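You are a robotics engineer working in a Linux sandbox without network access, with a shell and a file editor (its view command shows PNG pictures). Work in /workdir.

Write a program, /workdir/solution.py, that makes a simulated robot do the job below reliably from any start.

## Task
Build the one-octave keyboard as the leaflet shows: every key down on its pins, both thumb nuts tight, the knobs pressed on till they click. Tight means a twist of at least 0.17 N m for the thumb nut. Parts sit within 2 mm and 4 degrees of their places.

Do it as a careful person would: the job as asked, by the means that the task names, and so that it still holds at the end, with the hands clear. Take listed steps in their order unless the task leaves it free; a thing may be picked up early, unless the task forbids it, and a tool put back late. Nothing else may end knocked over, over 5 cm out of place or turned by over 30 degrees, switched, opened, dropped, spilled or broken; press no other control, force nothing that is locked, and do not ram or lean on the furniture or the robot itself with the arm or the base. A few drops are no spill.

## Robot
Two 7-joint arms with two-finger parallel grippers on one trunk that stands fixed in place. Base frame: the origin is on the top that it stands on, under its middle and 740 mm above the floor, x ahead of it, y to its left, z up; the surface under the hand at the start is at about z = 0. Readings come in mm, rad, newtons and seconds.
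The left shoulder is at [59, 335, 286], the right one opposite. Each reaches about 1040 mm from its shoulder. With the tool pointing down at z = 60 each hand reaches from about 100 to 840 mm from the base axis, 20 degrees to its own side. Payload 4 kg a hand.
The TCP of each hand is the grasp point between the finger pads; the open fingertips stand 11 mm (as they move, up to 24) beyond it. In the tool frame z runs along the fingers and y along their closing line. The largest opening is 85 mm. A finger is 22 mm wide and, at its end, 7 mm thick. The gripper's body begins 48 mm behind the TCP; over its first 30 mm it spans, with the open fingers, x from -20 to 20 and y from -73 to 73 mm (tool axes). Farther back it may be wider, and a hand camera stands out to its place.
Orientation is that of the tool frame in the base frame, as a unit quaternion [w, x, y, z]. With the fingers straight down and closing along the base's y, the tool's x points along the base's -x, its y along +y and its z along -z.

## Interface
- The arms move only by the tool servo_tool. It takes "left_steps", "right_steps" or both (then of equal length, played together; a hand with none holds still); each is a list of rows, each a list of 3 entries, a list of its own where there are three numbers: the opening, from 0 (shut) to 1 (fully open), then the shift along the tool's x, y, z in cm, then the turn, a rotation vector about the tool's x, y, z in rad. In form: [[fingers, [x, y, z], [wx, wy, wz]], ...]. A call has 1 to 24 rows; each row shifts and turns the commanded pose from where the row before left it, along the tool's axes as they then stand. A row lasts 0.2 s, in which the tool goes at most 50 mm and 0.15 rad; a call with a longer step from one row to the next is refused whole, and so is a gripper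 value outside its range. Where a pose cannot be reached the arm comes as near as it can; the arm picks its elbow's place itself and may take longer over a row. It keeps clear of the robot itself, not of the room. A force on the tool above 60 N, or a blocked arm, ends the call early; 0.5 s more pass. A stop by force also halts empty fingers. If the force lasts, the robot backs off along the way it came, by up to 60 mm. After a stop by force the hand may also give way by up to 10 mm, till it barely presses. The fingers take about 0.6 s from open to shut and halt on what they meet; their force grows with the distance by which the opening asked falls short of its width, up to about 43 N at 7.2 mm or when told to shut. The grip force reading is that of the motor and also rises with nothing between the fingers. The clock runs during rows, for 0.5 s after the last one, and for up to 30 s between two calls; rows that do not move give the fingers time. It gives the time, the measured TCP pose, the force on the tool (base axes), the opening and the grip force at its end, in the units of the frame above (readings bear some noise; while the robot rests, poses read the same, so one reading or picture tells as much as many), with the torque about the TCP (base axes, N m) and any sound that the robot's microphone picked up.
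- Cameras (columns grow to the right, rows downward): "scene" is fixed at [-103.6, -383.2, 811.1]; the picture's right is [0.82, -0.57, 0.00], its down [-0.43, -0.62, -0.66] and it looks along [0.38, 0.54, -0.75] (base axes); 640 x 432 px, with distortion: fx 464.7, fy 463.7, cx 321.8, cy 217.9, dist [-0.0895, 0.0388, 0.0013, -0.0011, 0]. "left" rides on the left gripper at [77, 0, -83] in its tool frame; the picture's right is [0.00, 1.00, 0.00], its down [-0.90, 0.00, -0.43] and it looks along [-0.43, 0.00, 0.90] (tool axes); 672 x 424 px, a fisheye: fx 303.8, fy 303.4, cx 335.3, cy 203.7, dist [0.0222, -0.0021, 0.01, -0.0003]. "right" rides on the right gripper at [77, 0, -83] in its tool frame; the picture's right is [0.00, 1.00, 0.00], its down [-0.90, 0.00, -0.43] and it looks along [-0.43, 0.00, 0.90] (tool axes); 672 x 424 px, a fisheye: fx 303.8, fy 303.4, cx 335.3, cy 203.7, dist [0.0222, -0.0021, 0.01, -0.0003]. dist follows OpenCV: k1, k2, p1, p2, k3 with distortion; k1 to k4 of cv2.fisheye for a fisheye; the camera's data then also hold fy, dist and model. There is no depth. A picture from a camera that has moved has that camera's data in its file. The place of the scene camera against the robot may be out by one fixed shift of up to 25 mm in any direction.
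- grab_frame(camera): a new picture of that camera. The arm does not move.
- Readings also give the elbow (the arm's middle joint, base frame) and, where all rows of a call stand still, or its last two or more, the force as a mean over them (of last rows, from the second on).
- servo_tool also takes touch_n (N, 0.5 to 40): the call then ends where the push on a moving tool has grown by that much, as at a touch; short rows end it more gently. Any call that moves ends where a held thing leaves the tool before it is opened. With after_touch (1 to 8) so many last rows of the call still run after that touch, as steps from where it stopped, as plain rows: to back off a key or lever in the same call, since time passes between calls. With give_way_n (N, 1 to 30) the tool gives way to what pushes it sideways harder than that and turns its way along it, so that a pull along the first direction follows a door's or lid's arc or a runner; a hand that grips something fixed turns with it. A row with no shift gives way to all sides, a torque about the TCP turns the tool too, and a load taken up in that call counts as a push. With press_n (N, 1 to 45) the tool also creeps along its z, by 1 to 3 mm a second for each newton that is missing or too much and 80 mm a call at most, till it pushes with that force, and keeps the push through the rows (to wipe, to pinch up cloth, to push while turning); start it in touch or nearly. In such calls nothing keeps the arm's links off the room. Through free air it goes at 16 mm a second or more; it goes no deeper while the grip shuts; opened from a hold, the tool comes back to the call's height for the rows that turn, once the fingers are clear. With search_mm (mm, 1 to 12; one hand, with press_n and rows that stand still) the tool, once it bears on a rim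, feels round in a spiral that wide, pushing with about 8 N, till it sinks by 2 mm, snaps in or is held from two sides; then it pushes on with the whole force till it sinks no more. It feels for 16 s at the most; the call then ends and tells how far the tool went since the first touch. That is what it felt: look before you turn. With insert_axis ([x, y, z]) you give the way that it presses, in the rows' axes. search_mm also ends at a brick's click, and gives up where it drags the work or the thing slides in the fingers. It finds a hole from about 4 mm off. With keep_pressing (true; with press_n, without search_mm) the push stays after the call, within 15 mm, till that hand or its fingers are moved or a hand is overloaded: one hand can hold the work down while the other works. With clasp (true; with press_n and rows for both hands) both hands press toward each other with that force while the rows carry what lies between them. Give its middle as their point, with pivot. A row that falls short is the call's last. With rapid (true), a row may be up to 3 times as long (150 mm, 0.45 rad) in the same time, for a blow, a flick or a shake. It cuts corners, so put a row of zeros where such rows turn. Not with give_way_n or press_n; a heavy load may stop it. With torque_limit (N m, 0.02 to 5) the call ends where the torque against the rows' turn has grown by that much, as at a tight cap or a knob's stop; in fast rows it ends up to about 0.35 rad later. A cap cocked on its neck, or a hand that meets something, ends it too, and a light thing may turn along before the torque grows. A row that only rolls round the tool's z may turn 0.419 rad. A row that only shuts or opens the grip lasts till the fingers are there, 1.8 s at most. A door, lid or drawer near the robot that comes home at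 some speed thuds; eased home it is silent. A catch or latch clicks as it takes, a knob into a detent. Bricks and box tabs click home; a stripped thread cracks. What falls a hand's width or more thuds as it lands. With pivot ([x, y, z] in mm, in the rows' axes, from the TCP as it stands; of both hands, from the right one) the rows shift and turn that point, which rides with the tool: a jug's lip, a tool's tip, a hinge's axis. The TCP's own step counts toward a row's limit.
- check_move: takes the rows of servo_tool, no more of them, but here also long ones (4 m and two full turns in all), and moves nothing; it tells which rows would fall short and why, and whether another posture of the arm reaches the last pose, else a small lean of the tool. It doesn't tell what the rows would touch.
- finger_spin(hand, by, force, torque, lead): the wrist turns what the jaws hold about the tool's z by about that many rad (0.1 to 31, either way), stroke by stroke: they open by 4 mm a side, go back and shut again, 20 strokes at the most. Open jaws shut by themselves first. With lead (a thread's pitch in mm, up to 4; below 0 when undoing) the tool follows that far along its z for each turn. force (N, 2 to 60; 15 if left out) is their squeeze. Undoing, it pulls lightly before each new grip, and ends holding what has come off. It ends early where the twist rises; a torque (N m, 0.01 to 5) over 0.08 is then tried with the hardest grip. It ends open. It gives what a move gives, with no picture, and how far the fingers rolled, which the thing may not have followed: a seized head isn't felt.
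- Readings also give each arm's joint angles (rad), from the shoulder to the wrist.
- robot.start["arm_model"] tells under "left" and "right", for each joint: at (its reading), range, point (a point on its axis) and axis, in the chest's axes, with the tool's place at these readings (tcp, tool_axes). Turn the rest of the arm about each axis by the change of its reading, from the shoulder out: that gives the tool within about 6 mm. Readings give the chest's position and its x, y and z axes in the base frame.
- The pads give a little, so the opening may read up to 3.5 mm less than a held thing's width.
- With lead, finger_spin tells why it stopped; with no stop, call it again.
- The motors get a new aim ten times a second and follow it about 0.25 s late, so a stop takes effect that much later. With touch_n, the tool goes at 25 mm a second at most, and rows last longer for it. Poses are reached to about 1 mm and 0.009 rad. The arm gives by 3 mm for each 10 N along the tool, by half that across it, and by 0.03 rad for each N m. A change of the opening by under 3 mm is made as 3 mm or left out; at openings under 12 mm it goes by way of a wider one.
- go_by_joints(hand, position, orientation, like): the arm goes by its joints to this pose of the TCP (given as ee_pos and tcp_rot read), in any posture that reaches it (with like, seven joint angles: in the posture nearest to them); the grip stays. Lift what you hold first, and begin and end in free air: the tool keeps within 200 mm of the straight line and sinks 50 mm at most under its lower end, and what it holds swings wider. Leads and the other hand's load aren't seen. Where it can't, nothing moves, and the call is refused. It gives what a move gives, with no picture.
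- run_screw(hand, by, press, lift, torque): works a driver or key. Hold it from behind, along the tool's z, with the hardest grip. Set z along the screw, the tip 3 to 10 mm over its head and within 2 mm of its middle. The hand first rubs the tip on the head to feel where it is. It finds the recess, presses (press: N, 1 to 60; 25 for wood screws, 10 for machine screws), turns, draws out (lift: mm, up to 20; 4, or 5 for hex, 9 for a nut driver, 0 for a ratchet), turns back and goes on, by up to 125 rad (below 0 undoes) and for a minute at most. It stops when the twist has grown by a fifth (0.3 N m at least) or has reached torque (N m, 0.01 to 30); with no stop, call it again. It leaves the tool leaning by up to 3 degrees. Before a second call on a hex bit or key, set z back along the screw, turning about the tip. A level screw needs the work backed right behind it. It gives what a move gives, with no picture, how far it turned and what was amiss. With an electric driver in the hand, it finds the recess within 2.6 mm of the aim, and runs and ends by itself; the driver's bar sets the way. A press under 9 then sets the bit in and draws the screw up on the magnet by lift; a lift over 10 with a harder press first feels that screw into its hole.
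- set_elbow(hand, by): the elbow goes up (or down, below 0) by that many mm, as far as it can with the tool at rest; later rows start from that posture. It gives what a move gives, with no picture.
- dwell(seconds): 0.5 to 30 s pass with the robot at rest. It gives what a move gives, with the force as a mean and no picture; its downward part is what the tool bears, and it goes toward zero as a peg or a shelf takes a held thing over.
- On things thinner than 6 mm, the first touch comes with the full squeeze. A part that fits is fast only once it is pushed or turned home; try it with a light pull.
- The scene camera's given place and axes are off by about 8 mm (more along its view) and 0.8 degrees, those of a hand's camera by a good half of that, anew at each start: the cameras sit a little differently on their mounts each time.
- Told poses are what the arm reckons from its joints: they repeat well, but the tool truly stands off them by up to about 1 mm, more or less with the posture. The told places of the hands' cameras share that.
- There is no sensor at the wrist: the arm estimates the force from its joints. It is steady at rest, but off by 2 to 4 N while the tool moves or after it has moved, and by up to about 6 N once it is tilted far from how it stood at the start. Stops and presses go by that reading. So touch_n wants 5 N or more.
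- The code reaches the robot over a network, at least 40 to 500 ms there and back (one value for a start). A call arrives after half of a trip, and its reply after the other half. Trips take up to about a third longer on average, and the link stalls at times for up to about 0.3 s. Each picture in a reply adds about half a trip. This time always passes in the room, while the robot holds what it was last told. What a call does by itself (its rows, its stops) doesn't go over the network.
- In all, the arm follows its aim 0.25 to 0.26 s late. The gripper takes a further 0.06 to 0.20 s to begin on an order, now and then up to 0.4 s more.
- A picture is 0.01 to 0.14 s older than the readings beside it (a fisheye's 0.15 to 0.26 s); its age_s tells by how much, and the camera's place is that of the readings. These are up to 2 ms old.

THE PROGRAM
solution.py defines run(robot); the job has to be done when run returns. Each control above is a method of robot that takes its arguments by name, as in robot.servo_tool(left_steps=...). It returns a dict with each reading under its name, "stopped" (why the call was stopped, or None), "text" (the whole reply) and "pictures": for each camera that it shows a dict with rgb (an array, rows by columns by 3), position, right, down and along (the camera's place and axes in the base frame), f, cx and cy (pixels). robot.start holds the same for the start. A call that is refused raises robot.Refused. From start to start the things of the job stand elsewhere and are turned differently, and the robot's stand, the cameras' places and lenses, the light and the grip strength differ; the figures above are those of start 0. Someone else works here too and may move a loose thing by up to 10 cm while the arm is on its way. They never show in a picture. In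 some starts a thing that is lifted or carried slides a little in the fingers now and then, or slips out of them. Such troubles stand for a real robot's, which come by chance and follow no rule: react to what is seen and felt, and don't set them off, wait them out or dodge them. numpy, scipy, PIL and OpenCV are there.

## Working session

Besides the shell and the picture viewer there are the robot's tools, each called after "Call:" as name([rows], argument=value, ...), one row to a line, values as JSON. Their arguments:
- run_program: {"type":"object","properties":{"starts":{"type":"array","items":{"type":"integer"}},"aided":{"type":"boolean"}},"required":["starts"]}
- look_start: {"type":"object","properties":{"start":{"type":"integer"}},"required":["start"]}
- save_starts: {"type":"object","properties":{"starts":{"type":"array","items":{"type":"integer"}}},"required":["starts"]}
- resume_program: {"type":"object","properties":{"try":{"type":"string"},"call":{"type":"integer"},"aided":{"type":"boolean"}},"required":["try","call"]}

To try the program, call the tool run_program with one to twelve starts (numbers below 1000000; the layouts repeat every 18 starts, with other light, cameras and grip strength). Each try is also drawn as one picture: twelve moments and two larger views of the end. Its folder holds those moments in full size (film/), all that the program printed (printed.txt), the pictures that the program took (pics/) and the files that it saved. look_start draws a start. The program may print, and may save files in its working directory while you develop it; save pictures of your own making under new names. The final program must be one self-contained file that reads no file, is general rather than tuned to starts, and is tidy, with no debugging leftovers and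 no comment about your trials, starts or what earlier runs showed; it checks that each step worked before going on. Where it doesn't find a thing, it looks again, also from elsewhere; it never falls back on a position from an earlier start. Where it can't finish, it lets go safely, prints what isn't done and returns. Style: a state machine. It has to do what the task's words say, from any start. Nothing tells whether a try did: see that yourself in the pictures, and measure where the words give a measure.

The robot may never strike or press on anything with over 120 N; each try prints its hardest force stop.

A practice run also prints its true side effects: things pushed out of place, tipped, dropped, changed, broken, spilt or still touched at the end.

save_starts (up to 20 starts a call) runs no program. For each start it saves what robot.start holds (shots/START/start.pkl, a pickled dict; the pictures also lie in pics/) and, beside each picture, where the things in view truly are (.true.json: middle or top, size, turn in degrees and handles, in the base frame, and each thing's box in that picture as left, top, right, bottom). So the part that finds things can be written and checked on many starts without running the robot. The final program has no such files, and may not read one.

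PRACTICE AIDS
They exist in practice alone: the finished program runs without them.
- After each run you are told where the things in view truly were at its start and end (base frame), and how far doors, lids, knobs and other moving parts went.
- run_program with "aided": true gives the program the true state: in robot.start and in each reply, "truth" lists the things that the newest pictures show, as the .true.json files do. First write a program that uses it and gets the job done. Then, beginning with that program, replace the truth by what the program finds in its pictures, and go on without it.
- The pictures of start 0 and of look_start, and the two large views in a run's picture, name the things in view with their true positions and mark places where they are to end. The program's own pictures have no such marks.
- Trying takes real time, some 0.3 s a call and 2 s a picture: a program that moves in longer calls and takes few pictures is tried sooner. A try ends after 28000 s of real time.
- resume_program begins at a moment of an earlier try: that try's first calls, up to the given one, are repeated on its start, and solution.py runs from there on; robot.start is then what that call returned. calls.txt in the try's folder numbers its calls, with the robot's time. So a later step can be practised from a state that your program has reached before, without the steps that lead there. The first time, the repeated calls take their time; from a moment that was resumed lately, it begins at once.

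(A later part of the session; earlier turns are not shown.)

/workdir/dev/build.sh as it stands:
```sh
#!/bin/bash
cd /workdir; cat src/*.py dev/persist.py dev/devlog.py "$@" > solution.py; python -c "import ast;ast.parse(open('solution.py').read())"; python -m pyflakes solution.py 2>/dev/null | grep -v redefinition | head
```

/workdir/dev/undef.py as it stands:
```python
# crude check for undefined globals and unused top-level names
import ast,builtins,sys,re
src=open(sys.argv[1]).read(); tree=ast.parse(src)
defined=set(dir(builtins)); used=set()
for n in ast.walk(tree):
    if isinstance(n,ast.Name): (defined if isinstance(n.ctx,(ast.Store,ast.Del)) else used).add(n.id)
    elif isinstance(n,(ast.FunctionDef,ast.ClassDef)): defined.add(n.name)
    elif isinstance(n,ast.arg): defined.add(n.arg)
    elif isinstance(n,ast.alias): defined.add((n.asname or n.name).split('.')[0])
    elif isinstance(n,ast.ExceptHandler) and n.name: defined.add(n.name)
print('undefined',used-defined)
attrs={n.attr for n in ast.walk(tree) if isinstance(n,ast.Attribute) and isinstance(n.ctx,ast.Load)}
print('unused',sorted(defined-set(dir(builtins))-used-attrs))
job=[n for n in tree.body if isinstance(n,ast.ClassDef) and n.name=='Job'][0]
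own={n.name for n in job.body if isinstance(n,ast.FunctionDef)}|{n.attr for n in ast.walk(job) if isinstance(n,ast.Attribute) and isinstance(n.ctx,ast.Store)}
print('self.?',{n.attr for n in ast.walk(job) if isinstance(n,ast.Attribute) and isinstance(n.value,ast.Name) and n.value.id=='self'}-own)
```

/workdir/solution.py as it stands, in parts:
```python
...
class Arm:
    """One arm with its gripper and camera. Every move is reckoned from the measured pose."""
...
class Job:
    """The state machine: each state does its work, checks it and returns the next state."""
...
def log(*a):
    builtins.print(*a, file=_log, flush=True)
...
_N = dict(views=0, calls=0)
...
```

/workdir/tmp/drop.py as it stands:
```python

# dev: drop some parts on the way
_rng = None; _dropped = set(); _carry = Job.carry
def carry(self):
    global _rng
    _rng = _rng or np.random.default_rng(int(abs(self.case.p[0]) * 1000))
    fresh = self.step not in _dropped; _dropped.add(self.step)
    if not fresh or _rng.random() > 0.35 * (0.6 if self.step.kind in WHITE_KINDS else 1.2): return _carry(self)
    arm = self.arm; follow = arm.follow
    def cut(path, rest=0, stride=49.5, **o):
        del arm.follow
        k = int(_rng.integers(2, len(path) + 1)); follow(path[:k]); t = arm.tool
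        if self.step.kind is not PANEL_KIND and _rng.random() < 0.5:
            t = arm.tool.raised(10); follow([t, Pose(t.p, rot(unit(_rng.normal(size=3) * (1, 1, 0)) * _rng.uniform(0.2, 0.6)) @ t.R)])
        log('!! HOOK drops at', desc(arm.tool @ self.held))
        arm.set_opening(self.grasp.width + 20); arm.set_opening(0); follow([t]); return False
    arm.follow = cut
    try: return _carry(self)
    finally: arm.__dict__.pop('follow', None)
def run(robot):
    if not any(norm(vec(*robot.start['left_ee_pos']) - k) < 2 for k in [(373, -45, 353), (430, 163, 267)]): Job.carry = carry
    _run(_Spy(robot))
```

```bash
cd /workdir && sed -n 1,330p src/h_job.py
```

```text
# ---------------------------------------------------------------- the job

SURVEY_HEIGHT, TRAVEL_HEIGHT, CARRY_HEIGHT = 300.0, 125.0, 42.0
SURVEY_STOPS = [(290, -1.15, 0.5), (470, -0.75, 0.6), (400, -0.15, 0.5), (420, 0.45, 0.4), (300, 1.0, 0.4)]
CLOSE_STOPS = [(1.0, 147), (2.6, 117), (4.2, 147)]
TOUCH, NUT_TORQUE, CARRY_STRIDE = 9, 0.25, 22
SLIDE_LEADS = (0.13, 0.08, 0.3, 0.03)      # for each try to fit a part, how clear a slide in the fingers has to be
MOST_SETBACKS, DETOUR_COST = 16, 4.0


def note(*words):
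    pass


class Job:
    """The state machine: each state does its work, checks it and returns the next state."""

    def __init__(self, robot):
        self.robot = robot
        self.arms = [Arm(robot, "left"), Arm(robot, "right")]
        self.parked = set()
        self.room, self.things, self.views = Room(), [], []
        self.case = None
        self.built, self.done = CASE, []
        self.grasp = self.path = None
        self.held = self.gripped = None     # the part's pose in the tool's frame, now and when it was taken
        self.lost = None        # where a part that has to be looked for was last
        self.home = False       # whether the part was felt or heard to go home
        self.setbacks = self.surveys = self.shifts = self.tries = self.returns = 0

    # ---- helpers

    @property
    def step(self):
        return STEPS[len(self.done)]

    @property
    def arm(self):
        return self.grasp.arm

    @property
    def ready_arms(self):
        return [arm for arm in self.arms if arm.calibrated]

    @property
    def wanted(self):
        return [step.kind for step in STEPS[len(self.done):]]

    @property
    def stage(self):
        """The steps that the case has to stand right for: first the keys, then all the rest."""
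        return [step for step in STEPS[len(self.done):] if (step.kind in KEY_KINDS) == (self.step.kind in KEY_KINDS)]

    def candidates(self):
        """The things that may serve for this step. A white key of which there is one too many may be misread."""
        kinds = [thing.kind for thing in self.things]
        surplus = [thing for thing in self.things if kinds.count(thing.kind) > self.wanted.count(thing.kind)
                   and thing.kind in WHITE_KINDS and thing.merit < 1]
        if surplus and self.step.kind in WHITE_KINDS and self.step.kind not in kinds:
            min(surplus, key=lambda thing: thing.merit).kind = self.step.kind
        return [thing for thing in self.things if thing.kind is self.step.kind]

    def loose(self, but=None):
        return [(thing.kind.shape, thing.pose) for thing in self.things if thing is not but]

    def visible(self, but=None):
        return self.loose(but) + [(self.built, self.case)]

    def around_case(self, but=None):
        return self.loose(but) + [(TRUNK, Pose())]

    def obstacles(self, but=None):
        return self.around_case(but) + ([] if self.case is None else [(self.built, self.case), (PINS, self.case)])

    def setback(self, reason, state):
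        print(f"{self.step.name}: {reason}")
        self.setbacks += 1
        return state if self.setbacks <= MOST_SETBACKS else self.finish

    def route(self, arm, goal, height, body=None, but=None):
        """A path that the arm can follow, or None."""
        body = hand_points(arm.opening) if body is None else body
        swing = arm.swing(goal)
        for goal_swing in (swing, swing + (2 * math.pi if swing < 2.9 else -2 * math.pi)):
            if -1.5 < goal_swing < 7.3:
                path = plan_route(arm, self.room, self.obstacles(but), goal, goal_swing, body, height)
                if arm.can_follow(path):
                    return path
        return None

    def travel(self, arm, goal, height):
        path = self.route(arm, goal, height)
        self.parked.discard(arm)
        return path is not None and arm.follow(path, rest=2)

    def park(self, arm):
        if arm not in self.parked:
            swings = sorted((0.6, 1.8, 2.9, 4.0, 5.2), key=lambda swing: abs(swing - arm.winding()))
            goals = [arm.facing(340, 1.2, SURVEY_HEIGHT, swing) for swing in swings]
            if any(self.travel(arm, goal, height) for height in (220, 0) for goal in goals):
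                if arm.flipped or arm.joints[1] < -0.1 or abs(arm.joints[2]) > 0.9:
                    arm.straighten()
            self.parked.add(arm)

    def nearest_arms(self, point):
        return sorted(self.ready_arms, key=lambda arm: abs(arm.polar(point)[0] - 430) + 150 * (arm in self.parked))

    def use(self, arm):
        """Gets the other arm out of the way."""
        self.park(self.arms[arm is self.arms[0]])

    def view_closely(self, arm, point, beyond):
        """Pictures of a spot from three sides, each from as low as there is room for."""
        self.use(arm)
        if arm.gap < FULL_OPENING - 5:
            self.travel(arm, arm.within_reach(arm.tool.raised(max(0, 160 - arm.tool.p[2]))), 0)
        arm.opening, views = FULL_OPENING, []
        for swing, lowest in CLOSE_STOPS:
            yaw = arm.polar(point)[1] + arm.sign * swing
            x, y = point[:2] + beyond * vec(math.cos(yaw), math.sin(yaw))
            inward = unit((arm.shoulder - point) * (1, 1, 0))
            for higher, nearer in sorted(product((0, 40, 80, 130), (0, 55, 110)), key=sum):
                goal = arm.within_reach(hand_pose(x, y, lowest + higher, yaw).shifted(nearer * inward))
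                body = goal.raised(-12)(hand_points(FULL_OPENING))
                if strain(arm, goal) < math.inf and self.room.crowding(body, self.obstacles()) < 1:
                    if self.travel(arm, goal, 200 if norm(goal.p - arm.tool.p) > 150 else 0):
                        views.append(arm.look())
                    break
        return views

    def follow_case(self, views, others=()):
        """Finds the case anew, since it is light and may move with the work. False if it does not show."""
        fit = fit_shape(views, self.built, self.case, (1.5, 1.5, 0.4, 0.001, 0.001, 0.006), (5, 3, 2, 2), others)
        note("case", self.case.twist_to(fit.pose), fit.support, fit.count)
        if fit.support < 0.6:
            doubt = vec(4, 4, 0.4, 0.001, 0.001, 0.03)
            start = scan_shape(views, self.built, self.case, doubt * (1, 1, 0, 0, 0, 1), others)
            moved = fit_shape(views, self.built, self.case, doubt, (4, 3, 2, 2), others, start)
            note("case moved", self.case.twist_to(moved.pose), moved.support, moved.count)
            fit = moved if moved.support > fit.support + 0.1 else fit
        if fit.support > 0.4:
            self.case = fit.pose
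        return fit.support > 0.4

    def is_seated(self, views):
        """Whether the part was felt to go home and is also seen there."""
        return self.home and on_seat(views, self.step.kind, self.case @ self.step.seat, [(self.built, self.case)])

    def is_caught(self, thing):
        """Whether a part is on its pins or its post, where it may yet be brought home."""
        kind, off = thing.kind, (self.case @ self.step.seat).inv() @ thing.pose
        aside = off(kind.middle) - kind.middle
        straight = norm(aside[:2]) < 2.5 and off.tilt < 0.15 and abs(off.yaw) < 0.07
        return (aside[2] < kind.caught and (norm(aside[:2]) < 10 if kind.round else straight)
                and self.returns < (1 if thing.turns else 2))

    def lift_bars(self):
        for arm in self.arms:
            arm.barred = []

    def back_off(self):
        self.arm.move(self.arm.within_reach(self.arm.tool.backed(LOOK_HEIGHT)))

    def over_goal(self, height):
        """The tool's pose with the held part this high over where it is going."""
        goal = self.grasp.rest or self.case @ self.grasp.seat
        return goal.raised(height) @ self.held.inv()

    def bring(self, clearance):
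        """Takes the held part to this height over where it is going."""
        arm, goal = self.arm, self.over_goal(clearance)
        body = cargo_points(self.grasp.thing.kind, self.held, self.grasp.width)
        hanging = max(tool.p[2] - tool(body)[:, 2].min() for tool in (arm.tool, goal))
        height = max(CARRY_HEIGHT + hanging, goal.p[2] + 6, arm.tool.p[2] + 30)
        path = self.route(arm, goal.raised(6), height, body)
        return path is not None and arm.follow(path, stride=CARRY_STRIDE) and arm.move(goal, rest=2, touch_n=TOUCH)

    def lost_grip(self):
        return self.arm.gap < self.grasp.width - 4.5

    def mislay(self, thing, reason):
        self.things.remove(thing)
        self.lost = thing.pose
        return self.setback(reason, self.search)

    # ---- states that find things

    def start(self):
        for arm in self.arms[::-1]:
            if arm.flipped or arm.joints[1] < -0.1 or abs(arm.joints[2]) > 1.1:
                self.park(arm)
        return self.survey

    def survey(self):
        self.views = []
        shift = (0, 0.2, -0.2)[self.surveys % 3]
        self.surveys += 1
        for arm in self.arms:
            self.use(arm)
            if arm.tool.p[2] < 200:
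                self.travel(arm, arm.within_reach(arm.tool.raised(200 - arm.tool.p[2])), 0)
            arm.opening = FULL_OPENING
            for radius, azimuth, swing in SURVEY_STOPS[::arm.sign]:
                if self.travel(arm, arm.facing(radius, azimuth + shift, SURVEY_HEIGHT, swing, -0.25), SURVEY_HEIGHT):
                    self.views.append((arm, arm.look()))
        if not any(arm.calibrated or self.case is None for arm, _ in self.views):
            return self.setback("no hand could look around", self.survey)
        return self.calibrate if self.case is None else self.take_stock

    def calibrate(self):
        for self.case in TopView([view for _, view in self.views]).search(case_pattern([]), 120, 0.2)[:2]:
            found = False
            for arm in self.arms[::-1]:
                views = self.view_closely(arm, self.case.p, 37)
                mount, case, support = calibrate(views, self.case) if len(views) > 1 else (None, None, 0)
                note(arm.side, "calibrated", support, case, mount)
                if support > 0.65:
                    arm.mount, arm.calibrated, self.case, found = mount, True, case, True
                    self.views += [(arm, view) for view in views]
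            if found:
                return self.take_stock
        self.case = None
        return self.setback("the case is not to be seen", self.survey)

    def take_stock(self):
        for arm, view in self.views:
            view.camera = view.tool @ arm.mount
        top, self.views = TopView([view for arm, view in self.views if arm.calibrated]), []
        views = best_views(top.views, self.case.p) or top.views
        if merit(views, self.built, self.case) < LEAST_MERIT:
            guesses = [self.case] + top.search(case_pattern(self.done), 120, 0.2)[:3]
            fits = [fit_shape(best_views(top.views, guess.p) or views, self.built, guess, (5, 5, 0.5, 0.001, 0.001, 0.04))
                    for guess in guesses]
            self.case = max(fits, key=lambda fit: fit.support).pose
            note("case found again", self.case, [fit.support for fit in fits])
        wanted, fallen, self.things = self.wanted, [thing for thing in self.things if thing.turns or thing.propped], []
        for thing in fallen:
            if thing.kind in wanted and not thing.shunned:
                wanted.remove(thing.kind)
                self.things.append(thing)
        self.things += find_things(top, wanted, self.visible())
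        self.room = Room(top.clutter(self.visible()))
        note("things", self.things)
        if not self.candidates():
            near = self.lost or Pose(MIDDLE_OF_TABLE)
            self.lost = find_fallen(top, self.step.kind, near, 300 + 100 * self.setbacks, self.visible()).pose
            return self.setback("not to be seen", self.search)
        return self.choose

    def search(self):
        """Looks closely for a part that has fallen or been moved."""
        for arm in self.nearest_arms(self.lost.p):
            if len(views := self.view_closely(arm, self.lost.p, 10)) > 1:
                break
        else:
            return self.survey
        if norm(self.lost.p - self.case.p) < 150:
            self.follow_case(views)
        if self.is_seated(views):
            return self.accept
        self.things = [refit(views, thing, self.visible(thing)) if norm(thing.pose.p - self.lost.p) < 100 else thing
                       for thing in self.things]
        self.things = [thing for thing in self.things if thing.merit > LEAST_MERIT / 2]
        found = find_fallen(TopView(views), self.step.kind, self.lost, 140, self.visible())
        note("searched", found, found.turns, found.propped)
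        if found.merit < LEAST_MERIT:
            return self.survey
        felt, self.lost, self.home = self.home, None, False
        if self.is_caught(found):
            return self.accept if felt and found.kind.round else self.return_to_seat
        self.things.append(found)
        return self.choose

    # ---- states that make room

    def drag(self):
        """Draws a part that the fingers cannot get around into the open."""
        thing = self.grasp.thing
        shift, ways = drags(self.ready_arms, thing, self.room, self.obstacles(thing))
        for arm, tool in ways[:12]:
            self.use(arm)
            arm.opening = 0
            path = self.route(arm, tool.raised(12), TRAVEL_HEIGHT, but=thing)
            if path and arm.can_follow(path + [tool, tool.shifted(shift)]):
                self.parked.discard(arm)
                note("drag", shift, tool)
                if arm.follow(path, rest=4) and not arm.move(tool.raised(-10), touch_n=6, stride=2):
                    arm.move(start := arm.tool.raised(-2))
                    arm.move(start.shifted(shift), touch_n=18, stride=8)
                    thing.pose = thing.pose.shifted(arm.tool.p - start.p)
                arm.move(arm.within_reach(arm.tool.raised(LOOK_HEIGHT)))
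                break
        return self.mislay(thing, "drawn into the open")

    def shift_case(self):
        """Slides the case by its rear block, because some of its seats are out of both arms' reach."""
        self.shifts += 1
        goal = better_place(self.ready_arms, self.case, self.stage, self.room, self.around_case())
        ways = [grasp for arm in self.ready_arms
                for grasp in grasps(arm, Thing(CASE_KIND, self.case), self.room, self.obstacles())]
        for self.grasp in sorted(ways, key=lambda way: way.cost + strain(way.arm, goal @ way.grip))[:8]:
            arm, take, put = self.arm, self.case @ self.grasp.grip, goal @ self.grasp.grip
            self.use(arm)
            arm.opening = self.grasp.opening
            path = self.route(arm, take.backed(LOOK_HEIGHT), TRAVEL_HEIGHT)
            note("shift", goal, self.grasp)
            if path and arm.can_follow(path + [take, put, put.backed(LOOK_HEIGHT)]):
                self.parked.discard(arm)
                if arm.follow(path) and arm.settle(take.backed(25)) and arm.settle(take, touch_n=TOUCH):
                    arm.set_opening(0)
                    arm.move(put, touch_n=25)
                    self.case = self.case.nudged(self.case.twist_to(arm.tool @ self.grasp.grip.inv()) * (1, 1, 0, 0, 0, 1))
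                    arm.set_opening(self.grasp.width + 5)
                self.back_off()
                return self.survey
        return self.choose

    # ---- states that fetch a part

    def cheapest(self, thing):
        ways = [grasp for arm in self.ready_arms for grasp in grasps(arm, thing, self.room, self.obstacles(thing))]
        for grasp in ways:
            grasp.cost += 0.5 * (grasp.arm in self.parked)
        return by_cost(ways)

    def to_seat(self, ways, thing):
        options = []
        for grasp in ways:
```

```bash
cd /workdir && sed -n 330,640p src/h_job.py
```

```text
        for grasp in ways:
            if len(options) < 40:
                seated = seatings(grasp, self.step.seat, self.built, self.case, self.room, self.around_case(thing))
                options += by_cost(self.with_winding(way) for way in seated)[:2]
        return options

    def to_table(self, ways, thing):
        known, options = self.obstacles(thing), []
        spots, sequels, costs = self.room.free_spots(known, thing.pose.p), {}, {}
        seating = min((way.cost for way in self.sequels(thing, Pose())), default=0)

        def outlook(lying, rest):
            """A move that does not turn the part gets dearer with every setback, so that it is not made over and over."""
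            how, where = (tuple(np.r_[pose.p, pose.R.flat].round(2)) for pose in (lying, rest))
            if how not in sequels:
                sequels[how] = self.sequels(thing, lying)
            if where not in costs:
                turns = Thing(thing.kind, lying).turns
                costs[where] = (least_cost(sequels[how], rest, self.room, known) + seating * (turns > 0)
                                + 1.5 * self.setbacks * (turns == thing.turns))
            return costs[where]
        for grasp in ways:
            if len(options) < 60:
                options += by_cost(self.with_winding(way) for way in stagings(grasp, spots, outlook, self.room, known))[:3]
        return options

    def sequels(self, thing, lying):
        """The grasps that can go on with the thing once it lies so, wherever that may be."""
        laid = Thing(thing.kind, lying)
        ways = by_cost(Grasp(arm, laid, grip, grip, after, width, min(width + 14, FULL_OPENING), cost)
                       for grip, width, cost, after in (grips_to_turn(laid) if laid.turns else grips_from_above(laid.kind))
                       for arm in self.ready_arms if all(pointing_down(pose @ grip, width) for pose in (lying, after)))
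        return ways if laid.turns else by_cost(self.to_seat(ways, thing))

    def with_winding(self, way):
        """Adds a little for the turn of the wrist between taking and putting."""
        take, put = (way.arm.swing(pose @ way.grip) for pose in (way.thing.pose, way.rest or self.case @ way.seat))
        return replace(way, cost=way.cost + 0.1 * abs(put - take))

    def asides(self, grip):
        """Ways to set the part in the fingers down on a free spot."""
        if self.grasp.thing.kind is PANEL_KIND:
            return []
        return self.to_table([replace(self.grasp, grip=grip, seat=None)], self.grasp.thing)

    def options(self):
        """The ways to go on with this step, best first. A part that has fallen is cleared first."""
        things = self.candidates()
        fallen = [thing for thing in things if thing.turns or thing.propped]
        for group in (fallen, [thing for thing in things if thing not in fallen]):
            ways = {thing: self.cheapest(thing) for thing in group}
            direct = by_cost(way for thing in group for way in self.to_seat(ways[thing], thing))[:14]
            yield from (way for way in direct if way.cost < DETOUR_COST)
            staged = by_cost(way for thing in group for way in self.to_table(ways[thing], thing))[:18]
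            yield from by_cost([way for way in direct if way.cost >= DETOUR_COST]
                               + [replace(way, cost=way.cost + DETOUR_COST) for way in staged])

    def choose(self):
        if not self.candidates():
            return self.survey
        for arm in self.arms:
            if arm.flipped:
                self.park(arm)
        if self.shifts < 4 and not self.step.kind.round and awkwardness(self.ready_arms, self.case, self.stage) > 60:
            return self.shift_case
        hopeful = len(self.parked) < 2
        for grasp in self.options():
            arm, thing = grasp.arm, grasp.thing
            take, put = thing.pose @ grasp.take, (grasp.rest or self.case @ grasp.seat) @ grasp.grip
            if strain(arm, take) + strain(arm, put) == math.inf:
                continue
            self.use(arm)
            look, hover = arm.within_reach(take.backed(LOOK_HEIGHT)), put.raised(thing.kind.entry + HOVER_HEIGHT)
            arm.opening = grasp.opening
            self.path = self.route(arm, look, TRAVEL_HEIGHT, but=thing)
            fetch = self.path and self.path + [take, take.raised(45)]
            if fetch and arm.can_follow(fetch + arm.leg(fetch[-1], hover, arm.swing(take), arm.swing(put)) + [put]):
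                self.grasp = grasp
                note("chosen", self.step.name, grasp)
                return self.approach
            if arm in self.parked:
                arm.barred.append(put if fetch and arm.can_follow(fetch) else take)
                hopeful = len(arm.barred) < 40
        for arm in self.arms:
            self.park(arm)
            arm.straighten()
        if hopeful:
            return self.choose
        self.lift_bars()
        return self.setback("out of reach", self.survey)

    def approach(self):
        thing = self.grasp.thing
        self.parked.discard(self.arm)
        if not self.arm.follow(self.path, rest=2):
            self.back_off()
            return self.setback("the way to it was blocked", self.survey)
        if thing.propped:
            return self.grip
        views, others = [self.arm.look()], self.visible(thing)
        if thing.turns:
            seen = refit(views, thing, others)
        else:
            rivals = identify(views, WHITE_KINDS if thing.kind in WHITE_KINDS else [thing.kind], thing.pose, others)
            seen = max(rivals, key=lambda rival: rival.merit + 0.1 * rival.resembles(thing))
        if thing.kind is NUT_KIND:
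            over = refit(views, refit(views, thing.turned(RESTS[5]), others), others)
            seen = over if over.merit > seen.merit + 0.05 else seen
        seen = right_side_up(views, seen)
        note("seen", seen, thing.pose.twist_to(seen.pose))
        if seen.merit < LEAST_MERIT:
            return self.mislay(thing, "no longer where it was")
        same = seen.resembles(thing)
        thing.kind, thing.pose, thing.merit = seen.kind, seen.pose, 1
        return self.grip if same else self.setback("not as it was seen before", self.choose)

    def grip(self):
        arm, grasp = self.arm, self.grasp
        tool = grasp.thing.pose @ grasp.take
        if not (arm.move(tool.backed(20), touch_n=TOUCH) and arm.move(tool.backed(3), touch_n=TOUCH)
                and arm.settle(tool, touch_n=TOUCH)):
            self.back_off()
            grasp.thing.shunned.append(grasp.take)
            hemmed_in = len(grasp.thing.shunned) > 1
            return self.setback("something is in the way of the fingers", self.drag if hemmed_in else self.choose)
        arm.set_opening(0)
        if abs(arm.gap - grasp.width) > 3:
            arm.set_opening(max(grasp.opening, arm.gap + 6))
            self.back_off()
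            return self.mislay(grasp.thing, "the fingers did not get it")
        self.things.remove(grasp.thing)
        if arm.gap > grasp.width + 0.6 and norm(grasp.grip.twist_to(grasp.take)[3:]) > 0.1:     # it stays askew
            self.grasp = grasp = (self.asides(grasp.take) + [grasp])[0]
        self.held = self.gripped = grasp.grip.nudged(tool.twist_to(arm.tool) * (1, 0, 1, 0, 1, 0)).inv()
        if grasp.thing.kind is PANEL_KIND:     # its stand stays behind
            self.room = self.room.adding(PANEL, grasp.thing.pose.raised(-5))
        self.tries, self.home, arm.sounds = 0, False, ""
        return self.carry

    def carry(self):
        arrived = self.bring(self.step.kind.entry + HOVER_HEIGHT)
        if self.lost_grip():
            return self.dropped
        return self.align if arrived else self.setback("could not be brought to its place", self.put_back)

    def set_down(self):
        arm, grasp = self.arm, self.grasp
        free = arm.move(self.over_goal(6), touch_n=TOUCH)
        if free:
            arm.move(self.over_goal(-0.5), touch_n=6, stride=1.5)
        if self.lost_grip():
            return self.dropped
        if not free and self.setbacks < MOST_SETBACKS:
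            arm.move(self.over_goal(30))
            self.room = self.room.adding(grasp.thing.kind.shape, grasp.rest)
            return self.setback("no room to set it down", self.put_back)
        arm.set_opening(grasp.width + 9)
        self.things.append(Thing(grasp.thing.kind, grasp.rest))
        self.held = None
        self.back_off()
        return self.setback("set down, to be gripped anew", self.choose)

    def put_back(self):
        for self.grasp in self.asides(self.held.inv()) + [replace(self.grasp, seat=None, rest=self.grasp.thing.pose)]:
            if self.bring(15):
                break
        state = self.set_down()
        return (self.search if self.lost else self.survey) if state == self.choose else state

    def dropped(self):
        self.lost, self.held = self.arm.tool @ self.held, None
        self.back_off()
        return self.setback("it slipped from the fingers", self.search)

    # ---- states that fit a part

    def align(self):
        arm, kind = self.arm, self.step.kind
        view = arm.look()
        guess = arm.tool @ self.gripped
        fit = fit_held(view, kind, guess, SLIDE_LEADS[self.tries])
        note("held", guess.twist_to(fit.pose), fit.support, merit([view], kind.shape, fit.pose))
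        if fit.support > 0.4:
            self.held = arm.tool.inv() @ fit.pose
        if self.grasp.rest:
            return self.set_down
        if fit.support > 0.4 and self.follow_case([view], [(kind.shape, fit.pose)]):
            return self.insert
        arm.move(arm.tool)
        return self.dropped if self.lost_grip() else self.setback("cannot be seen over its place", self.put_back)

    def insert(self):
        arm, grasp, kind = self.arm, self.grasp, self.step.kind
        free = arm.settle(self.over_goal(kind.entry + 2), touch_n=TOUCH)
        if free and not kind.round:
            free = arm.move(self.over_goal(kind.caught + 4), touch_n=TOUCH)
        if free:
            arm.move(self.over_goal(grasp.release), touch_n=TOUCH, stride=3)
        if kind.round and self.tries and not self.lost_grip() and arm.tool.p[2] > self.over_goal(kind.caught).p[2]:
            arm.feel_for_hole()
        left = arm.tool.p[2] - self.over_goal(0).p[2]
        note("inserted", left, self.over_goal(left).twist_to(arm.tool), arm.force)
        if self.lost_grip():
            return self.dropped
        if left < kind.caught:
            self.tries = 0
            return self.tighten if kind is NUT_KIND else self.release
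        arm.move(self.over_goal(kind.entry + HOVER_HEIGHT), rest=2)
        self.tries += 1
        return self.align if self.tries < len(SLIDE_LEADS) else self.setback("does not go on its pins", self.put_back)

    def return_to_seat(self):
        """Goes back to a part that is caught on its seat but not home."""
        self.returns += 1
        for self.grasp in self.sequels(Thing(self.step.kind, self.case @ self.step.seat), Pose())[:20]:
            self.use(self.arm)
            self.arm.opening = self.grasp.opening
            if self.travel(self.arm, (self.case @ self.grasp.seat @ self.grasp.grip).raised(30), TRAVEL_HEIGHT):
                return self.tighten if self.step.kind is NUT_KIND else self.press
        self.lost = self.case @ self.step.seat
        return self.setback("out of reach", self.search)

    def release(self):
        self.arm.set_opening(self.grasp.width + (8 if self.step.kind.round else 4.5))
        self.held = None
        return self.press

    def press(self):
        """Presses the part home with the shut fingers, which also feel how high it stands."""
        arm, kind, seat = self.arm, self.step.kind, self.case @ self.grasp.seat
        tool = seat @ pinch(*kind.top, heading(seat.inv() @ arm.tool), -lean(self.grasp.grip)[1], 0)
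        arm.move(arm.tool.raised(tool.p[2] + kind.caught + 6 - arm.tool.p[2]), rest=0)
        arm.set_opening(0)
        arm.move(tool.raised(kind.caught))
        for force in (26, 36) if kind is KNOB_KIND else (TOUCH, 18):
            arm.move(tool.raised(-8 - force / 2), touch_n=force, stride=2.5)
            left = arm.tool.p[2] - tool.p[2]
            note("pressed", force, left, arm.force, arm.sounds)
            arm.move(tool.raised(kind.caught), rest=0)
            self.home = -3 < left < 1.8 and (kind is not KNOB_KIND or "snap" in arm.sounds or (force > 30 and left < 1))
            if self.home:
                break
        return self.check

    def tighten(self):
        """The nut is tight when a fresh try no longer turns it. The hand drifts as it spins and is set right in between."""
        arm, width = self.arm, self.grasp.width
        middle = (self.case @ self.grasp.seat @ self.grasp.grip).raised(2).p
        for _ in range(9):
            if self.held is None:
                if arm.gap < width + 6:
                    arm.set_opening(width + 11)
                arm.settle(hand_pose(*middle, heading(arm.tool)), touch_n=TOUCH)
            self.held = None
            rolled, stopped = arm.spin(NUT_TORQUE)
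            if "torque" in stopped and rolled < 1 and arm.gap > width:
                return self.press
        return self.check

    def check(self):
        arm, seat = self.arm, self.case @ self.grasp.seat
        arm.move(arm.within_reach(arm.tool.raised((seat @ self.grasp.grip).p[2] + LOOK_HEIGHT - arm.tool.p[2])), rest=0)
        arm.opening = max(self.grasp.opening, 40)
        arm.move(arm.tool, rest=4)
        views = [arm.look()]
        if self.is_seated(views) or (self.follow_case(views) and self.is_seated(views)):
            return self.accept
        self.lost = seat
        return self.setback("does not sit right", self.search)

    def accept(self):
        self.built = self.built.joined(self.step.kind.shape, self.step.seat.p)
        self.done.append(self.step)
        self.grasp, self.lost, self.home, self.setbacks, self.returns = None, None, False, 0, 0
        self.lift_bars()
        return self.choose if len(self.done) < len(STEPS) else self.inspect

    def inspect(self):
        views = self.view_closely(self.nearest_arms(self.case.p)[0], self.case.p, 37)
        if views:
            case = fit_shape(views, self.built, self.case, (2, 2, 1, 0.002, 0.002, 0.01), (5, 3, 2, 2)).pose
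            parts = {step: (step.kind.shape, case @ step.seat) for step in STEPS}
            for step in STEPS:
                others = [(CASE, case)] + [part for other, part in parts.items() if other is not step]
                if not on_seat(views, step.kind, case @ step.seat, others):
                    print(f"{step.name}: not clearly seen on its seat at the end")
        return self.finish

    def finish(self):
        if self.held is not None:
            self.put_back()
        for arm in self.arms:
            self.park(arm)
        if len(self.done) < len(STEPS):
            print("Not done:", ", ".join(step.name for step in STEPS[len(self.done):]))

    def after_trouble(self, state, trouble):
        """The state to go on with after the robot refused a call or a reckoning failed."""
        if state == self.finish or len(self.done) == len(STEPS):
            return None if state == self.finish else self.finish
        return self.setback(repr(trouble), self.survey if self.held is None else self.put_back)


def run(robot):
    job = Job(robot)
    state = job.start
    while state:
        try:
            state = state()
        except (robot.Refused, ValueError, IndexError, cv2.error) as trouble:
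            state = job.after_trouble(state, trouble)
```

```bash
cd /workdir && cat dev/devlog.py && cat src/e_arm.py
```

```text
# ---- dev only: logging
import builtins, pickle, time
_log = open('log.txt', 'w')
np.set_printoptions(precision=2, suppress=True, linewidth=200)
def log(*a):
    builtins.print(*a, file=_log, flush=True)
def desc(p): return '%s yaw %.1f up %s' % (p.p, math.degrees(p.yaw), np.round(p.R[2], 2))
def tw(a, b): return a.twist_to(b) * [1, 1, 1, 1e3, 1e3, 1e3]
def extra(r):
    return [l[:230] for l in r['text'].split('\n') if not l.startswith(('left_', 'right_', 'chest', 'clock', 'truth', 'left joints allow', 'right joints allow'))]
_N = dict(views=0, calls=0)
class _Spy:
    def __init__(self, robot): self._r = robot; self.start = robot.start; self.Refused = robot.Refused
    def __getattr__(self, name):
        f = getattr(self._r, name)
        def call(**k):
            _N['calls'] += 1
            try: r = f(**k)
            except self.Refused as e:
                log('#%d' % _N['calls'], name, 'REFUSED', str(e)[:300]); raise
            if name == 'check_move':
                if 'short' in r['text']: log('#%d' % _N['calls'], 'check', r['text'][:260])
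            elif name != 'grab_frame':
                s = k.get('hand') or ('left' if 'left_steps' in k else 'right')
                o = {a: b for a, b in k.items() if not a.endswith('_steps') and a != 'hand'}
                log('#%d' % _N['calls'], s[0], name if name != 'servo_tool' else '%d rows' % len(k[s + '_steps']), o or '', 't=%.1f' % r['clock'], r[s + '_ee_pos'], 'F', r[s + '_contact_force'], 'gap %.1f/%.0f' % (r[s + '_finger_gap'], r[s + '_grip_force']), 'J', np.round(r[s + '_joint angles'], 1), extra(r) or '')
            return r
        return call
_look = Arm.look
def _saving_look(self):
    pic = self.robot.grab_frame(camera=self.side)["pictures"][self.side]
    name = 'v%03d' % _N['views']; _N['views'] += 1
    pickle.dump(dict(pic=pic, p=self.tool.p, R=self.tool.R, gap=self.gap, side=self.side, mount=CAMERA_MOUNT.twist_to(self.mount)), open(name + '.pkl', 'wb'))
    log('#%d' % _N['calls'], 'look', name)
    return View(pic, self.tool, self.mount, self.gap)
Arm.look = _saving_look
def _fmt(a):
    if isinstance(a, Pose): return desc(a)
    if isinstance(a, Thing): return '<%s%s %s m%.2f>' % (a.kind.name, WHITE_KINDS.index(a.kind) if a.kind in WHITE_KINDS else '', desc(a.pose), a.merit)
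    if isinstance(a, Grasp): return '%s %s grip %s lean %s open %.0f rel %.0f cost %.2f%s' % (a.arm.side, _fmt(a.thing), a.grip.p.round(), lean(a.thing.pose @ a.take)[:2], a.opening, a.release, a.cost, ' -> %s lean %s' % (desc(a.rest), lean(a.rest @ a.grip)[:2]) if a.rest else '')
    if isinstance(a, (list, tuple)): return '[' + (',\n    ' if a and isinstance(a[0], Thing) else ', ').join(_fmt(x) for x in a) + ']'
    if isinstance(a, np.ndarray) and a.shape == (6,): return str(a * [1, 1, 1, 1e3, 1e3, 1e3])
    if isinstance(a, (float, np.floating)): return '%.2f' % a
    return str(a)
def note(*a): log('  >>', *[_fmt(x) for x in a])
def print(*a):
    log('!!', *a); builtins.print(*a)
_states = open('states.pkl', 'wb')
def _dump(job, name):
    pickle.dump((_N['calls'], _N['views'], name, freeze(job, _N.setdefault('big', []))), _states); _states.flush()
def _run(robot):
    job = Job(robot); state = job.start; t0 = time.time()
    if RESUME:
        name, blob, bigs = pickle.loads(zlib.decompress(base64.b64decode(RESUME)))
        job = thaw(blob, lambda i: bigs[i], robot); state = getattr(job, name)
        for a in job.arms: a.read(robot.start)
    while state:
        log('== %s (%d done) real %.0f cpu %.0f' % (state.__name__, len(job.done), time.time() - t0, time.process_time())); _dump(job, state.__name__)
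        if len(job.done) >= STOP_AFTER and state.__name__ == 'choose': break
        try: state = state()
        except (robot.Refused, ValueError, IndexError, cv2.error) as trouble:
            import traceback; log('!! TRACE', traceback.format_exc()); state = job.after_trouble(state, trouble)
STOP_AFTER, RESUME = 99, None
def run(robot):
    _run(_Spy(robot))


# ---------------------------------------------------------------- arms

FINGERS_DOWN = np.diag([-1.0, 1.0, -1.0])
FULL_OPENING = 85.0
UPPER_ARM, FOREARM, WRIST_LENGTH = 420.0, 314.0, 309.5
NEAREST, FARTHEST = 250.0, 725.0    # how near and far from its shoulder a wrist can be


def hand_pose(x, y, z, yaw=0.0, pitch=0.0):
    """Fingers down with the camera looking toward yaw; pitch swings the fingers that way."""
    return Pose((x, y, z), rot((0, 0, yaw)) @ rot((0, -pitch, 0)) @ FINGERS_DOWN)


def heading(tool):
    return math.atan2(-tool.R[0, 1], tool.R[1, 1])


def lean(tool):
    return rotvec(rot((0, 0, -heading(tool))) @ tool.R @ FINGERS_DOWN)


def efforts(path):
    """How many rows each step of a path needs."""
    steps = np.array([a.twist_to(b) for a, b in zip(path, path[1:])])
    return np.maximum(norm(steps[:, :3]) / 45, norm(steps[:, 3:]) / 0.138)


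class Arm:
    """One arm with its gripper and camera. Every move is reckoned from the measured pose."""

    def __init__(self, robot, side):
        self.robot, self.side = robot, side
        self.sign = 1 if side == "left" else -1
        self.shoulder = vec(60, 330 * self.sign, 286)
        self.mount, self.calibrated = CAMERA_MOUNT, False
        self.opening = FULL_OPENING
        self.sounds = ""
        self.barred = []    # poses that the robot has said it cannot get to
        self.read(robot.start)

    def read(self, reply):
        w, x, y, z = reply[self.side + "_tcp_rot"]
        self.tool = Pose(reply[self.side + "_ee_pos"], Rotation.from_quat((x, y, z, w)).as_matrix())
        self.gap = reply[self.side + "_finger_gap"]
        self.force = np.array(reply[self.side + "_contact_force"])
        self.joints, self.elbow = reply[self.side + "_joint angles"], vec(*reply[self.side + "_elbow"])
        self.sounds += " ".join(line for line in reply["text"].split("\n") if line.startswith("heard"))

    def polar(self, point):
        x, y = point[:2] - self.shoulder[:2]
        return math.hypot(x, y), math.atan2(y, x)

    def span(self, tool):
        return norm(tool((0, 0, -WRIST_LENGTH)) - self.shoulder)

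    def bend(self, tool):
        """The angle from the forearm down to the fingers, and the whole angle between them.

        The wrist flips over if the first passes zero.
        """
        out, span = unit(np.r_[tool.p[:2] - self.shoulder[:2], 0]), self.span(tool)
        wrist = tool((0, 0, -WRIST_LENGTH)) - self.shoulder
        fold = math.acos(np.clip((span ** 2 + FOREARM ** 2 - UPPER_ARM ** 2) / (2 * span * FOREARM), -1, 1))
        slope = math.atan2(wrist[2], math.hypot(*wrist[:2])) - fold
        forearm = np.r_[math.cos(slope) * unit(wrist[:2]), math.sin(slope)]
        return (math.atan2(wrist[2], wrist @ out) - fold - math.atan2(tool.R[2, 2], tool.R[:, 2] @ out),
                math.acos(np.clip(forearm @ tool.R[:, 2], -1, 1)))

    @property
    def flipped(self):
        return self.joints[5] < -0.1 or abs(self.joints[4]) > 1.6

    def swing(self, tool, near=2.9):
        """How far the wrist is wound from looking straight away from the shoulder; it can go about one turn."""
        return near + wrap(self.sign * (heading(tool) - self.polar(tool.p)[1]) - near)

    def winding(self):
        return self.swing(self.tool, math.pi - 0.15 - self.joints[6] - self.joints[4] * math.cos(self.joints[5]))

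    def within_reach(self, tool, nearest=NEAREST + 6, farthest=FARTHEST - 6):
        """The pose, shifted away from the shoulder or toward it as far as the arm needs."""
        out = unit(np.r_[tool.p[:2] - self.shoulder[:2], 0])
        wrist = tool((0, 0, -WRIST_LENGTH)) - self.shoulder
        span = min(max(norm(wrist), nearest), farthest)
        along = wrist @ out
        if span == norm(wrist) or along ** 2 + span ** 2 < wrist @ wrist:
            return tool
        return tool.shifted(out * (math.sqrt(along ** 2 + span ** 2 - wrist @ wrist) - along))

    def leg(self, start, goal, swing, goal_swing):
        """Poses a row apart along the straight way, bent where it would pass too near the shoulder."""
        (r0, a0), (r1, a1) = self.polar(start.p), self.polar(goal.p)
        leans, spans = (lean(start), lean(goal)), (self.span(start), self.span(goal))
        arc = max(min(abs(a1 - a0), 3.0), 1e-6)

        def at(t):
            inverse = (math.sin((1 - t) * arc) / r0 + math.sin(t * arc) / r1) / math.sin(arc)
            radius, azimuth = max(1 / inverse, min(r0, r1, 200) - 1), a0 + (a1 - a0) * t
            yaw = azimuth + self.sign * (swing + (goal_swing - swing) * t)
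            place = self.shoulder[:2] + radius * vec(math.cos(azimuth), math.sin(azimuth))
            pose = Pose((*place, start.p[2] + (goal.p[2] - start.p[2]) * t),
                        rot((0, 0, yaw)) @ rot(leans[0] + (leans[1] - leans[0]) * t) @ FINGERS_DOWN)
            return self.within_reach(pose, min(NEAREST + 6, *spans) - 0.5, max(FARTHEST - 6, *spans) + 0.5)
        times = np.linspace(0, 1, 5 + int(norm(goal.p - start.p) / 15 + abs(goal_swing - swing) * 10))
        effort = np.r_[0, np.cumsum(efforts([at(t) for t in times]) + 1e-6)]
        marks = np.linspace(0, effort[-1], math.ceil(effort[-1]) + 1)[1:-1]
        return [at(t) for t in np.interp(marks, effort, times)] + [goal]

    def path(self, stops, swing, goal_swing, turn_at):
        """Poses from stop to stop; the wrist winds to its new swing after the stop with that number."""
        swings = [self.swing(pose, swing if i <= turn_at else goal_swing) for i, pose in enumerate(stops)]
        return [pose for i in range(len(stops) - 1) if stops[i] is not stops[i + 1]
                for pose in self.leg(stops[i], stops[i + 1], swings[i], swings[i + 1])]

    def rows(self, path):
        steps = [a.twist_to(b) for a, b in zip([self.tool] + path, path)]
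        return [[self.opening / FULL_OPENING, (step[:3] / 10).tolist(), step[3:].tolist()] for step in steps]

    def can_follow(self, path):
        """Asks the robot whether the whole path is in reach."""
        path = [self.tool] + path
        while len(path) > 25:
            bends = [norm(a.p + c.p - 2 * b.p) + norm(a.p - c.p) / 8 + 30 * norm(a.twist_to(c)[3:])
                     for a, b, c in zip(path, path[1:], path[2:])]
            del path[1 + int(np.argmin(bends))]
        try:
            return "short" not in self.robot.check_move(**{self.side + "_steps": self.rows(path[1:])})["text"]
        except self.robot.Refused:
            return False

    def follow(self, path, rest=0, stride=49.5, **options):
        """True if the path was run to its end."""
        fine = []
        for start, goal in zip([self.tool] + path, path):
            step = start.twist_to(goal)
            count = math.ceil(max(norm(step[:3]) / stride, norm(step[3:]) / 0.149, 1e-9))
            fine += [start.nudged(step * k / count) for k in range(1, count + 1)]
        rows = self.rows(fine + fine[-1:] * rest)
        for first in range(0, len(rows), 24):
            reply = self.robot.servo_tool(**{self.side + "_steps": rows[first:first + 24]}, **options)
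            self.read(reply)
            if reply["stopped"] or "out of reach" in reply["text"]:
                return False
        return True

    def move(self, goal, rest=1, **options):
        """A short, straight move."""
        return self.follow([goal], rest, **options)

    def settle(self, goal, **options):
        """The same, made good if the arm ends beside its aim."""
        for _ in range(3):
            if not self.move(goal, **options):
                return False
            miss = goal.twist_to(self.tool)
            if norm((self.tool.p - goal.p)[:2]) < 0.35 and abs(miss[2]) < 0.8 and norm(miss[3:]) < 0.005:
                break
        return True

    def set_opening(self, opening):
        self.opening = min(max(float(opening), 0.0), FULL_OPENING)
        self.move(self.tool, rest=0)

    def feel_for_hole(self):
        """Lets what is held feel its way round on the rim that it stands on."""
        self.read(self.robot.servo_tool(**{self.side + "_steps": self.rows([self.tool] * 3)}, press_n=8, search_mm=3.5,
                                        insert_axis=(-self.tool.R[2]).tolist()))

    def spin(self, torque):
        """Screws on what is between the fingers. Tells how far they rolled, and why they stopped if they did."""
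        reply = self.robot.finger_spin(hand=self.side, by=7.8, force=15, torque=torque, lead=THREAD_PITCH)
        self.read(reply)
        self.opening = self.gap
        told = dict(re.findall(r"^([a-z ]+): (.*)$", reply["text"], re.MULTILINE))
        return float(told.get("fingers rolled", 0)), told.get("stopped", "")

    def look(self):
        picture = self.robot.grab_frame(camera=self.side)["pictures"][self.side]
        return View(picture, self.tool, self.mount, self.gap)

    def straighten(self):
        """Brings the joints back to their usual posture; the hand ends where it was.

        A flipped wrist is first stretched in line with the forearm, where it can roll back on the spot.
        """
        home, way = self.tool, []
        x, y, z, w = Rotation.from_matrix(home.R).as_quat()
        like = [-self.sign * self.polar(home.p)[1], 0.2, 0, 1.8, 0, 1.2, 2.9 - self.swing(home)]
        if self.flipped:
            wrist = Pose(home((0, 0, -WRIST_LENGTH)))
            forearm = unit(wrist.p - self.elbow)
            turn = unit(np.cross(home.R[:, 2], forearm)) * (math.acos(home.R[:, 2] @ forearm) - 0.2)
            way = [wrist @ Pose(R=rot(share * turn)) @ wrist.inv() @ home for share in np.linspace(0, 1, 14)]
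            self.follow(way[1:])
        try:
            self.read(self.robot.go_by_joints(hand=self.side, position=home.p.tolist(), orientation=[w, x, y, z], like=like))
        except self.robot.Refused:
            if way:
                self.follow(way[-2::-1])

    def facing(self, radius, azimuth, z, swing, pitch=0.0):
        """A pose given from the shoulder; the azimuth counts toward the arm's own side."""
        x, y = self.shoulder[:2] + radius * vec(math.cos(azimuth), math.sin(self.sign * azimuth))
        return hand_pose(x, y, z, self.sign * (azimuth + swing), pitch)
```

```bash
cd /workdir && python dev/mkdrop.py 0.35 1 3 7 8 11 && cat >> tmp/drop.py <<'EOF'
_setback = Job.setback
def _capped(self, reason, state):
    state = _setback(self, reason, state)
    if _N.get('clock', 0) > 2500: log('!! DEV TIME CAP'); return self.finish
    return state
Job.setback = _capped
_read = Arm.read
def _timed(self, reply):
    _N['clock'] = reply['clock']; _read(self, reply)
Arm.read = _timed
EOF
dev/build.sh tmp/drop.py && python dev/undef.py solution.py
```

```text
[(559, 493, 247), (461, 426, 336), (431, 160, 294), (447, 108, 289), (367, 83, 332)]
undefined set()
unused ['PAD_LENGTH', '_', '__call__', '__getattr__', '__init__', '__matmul__', '_look', 'at_height', 'persistent_id', 'persistent_load', 'run', 'tw', 'words']
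self.? set()
```

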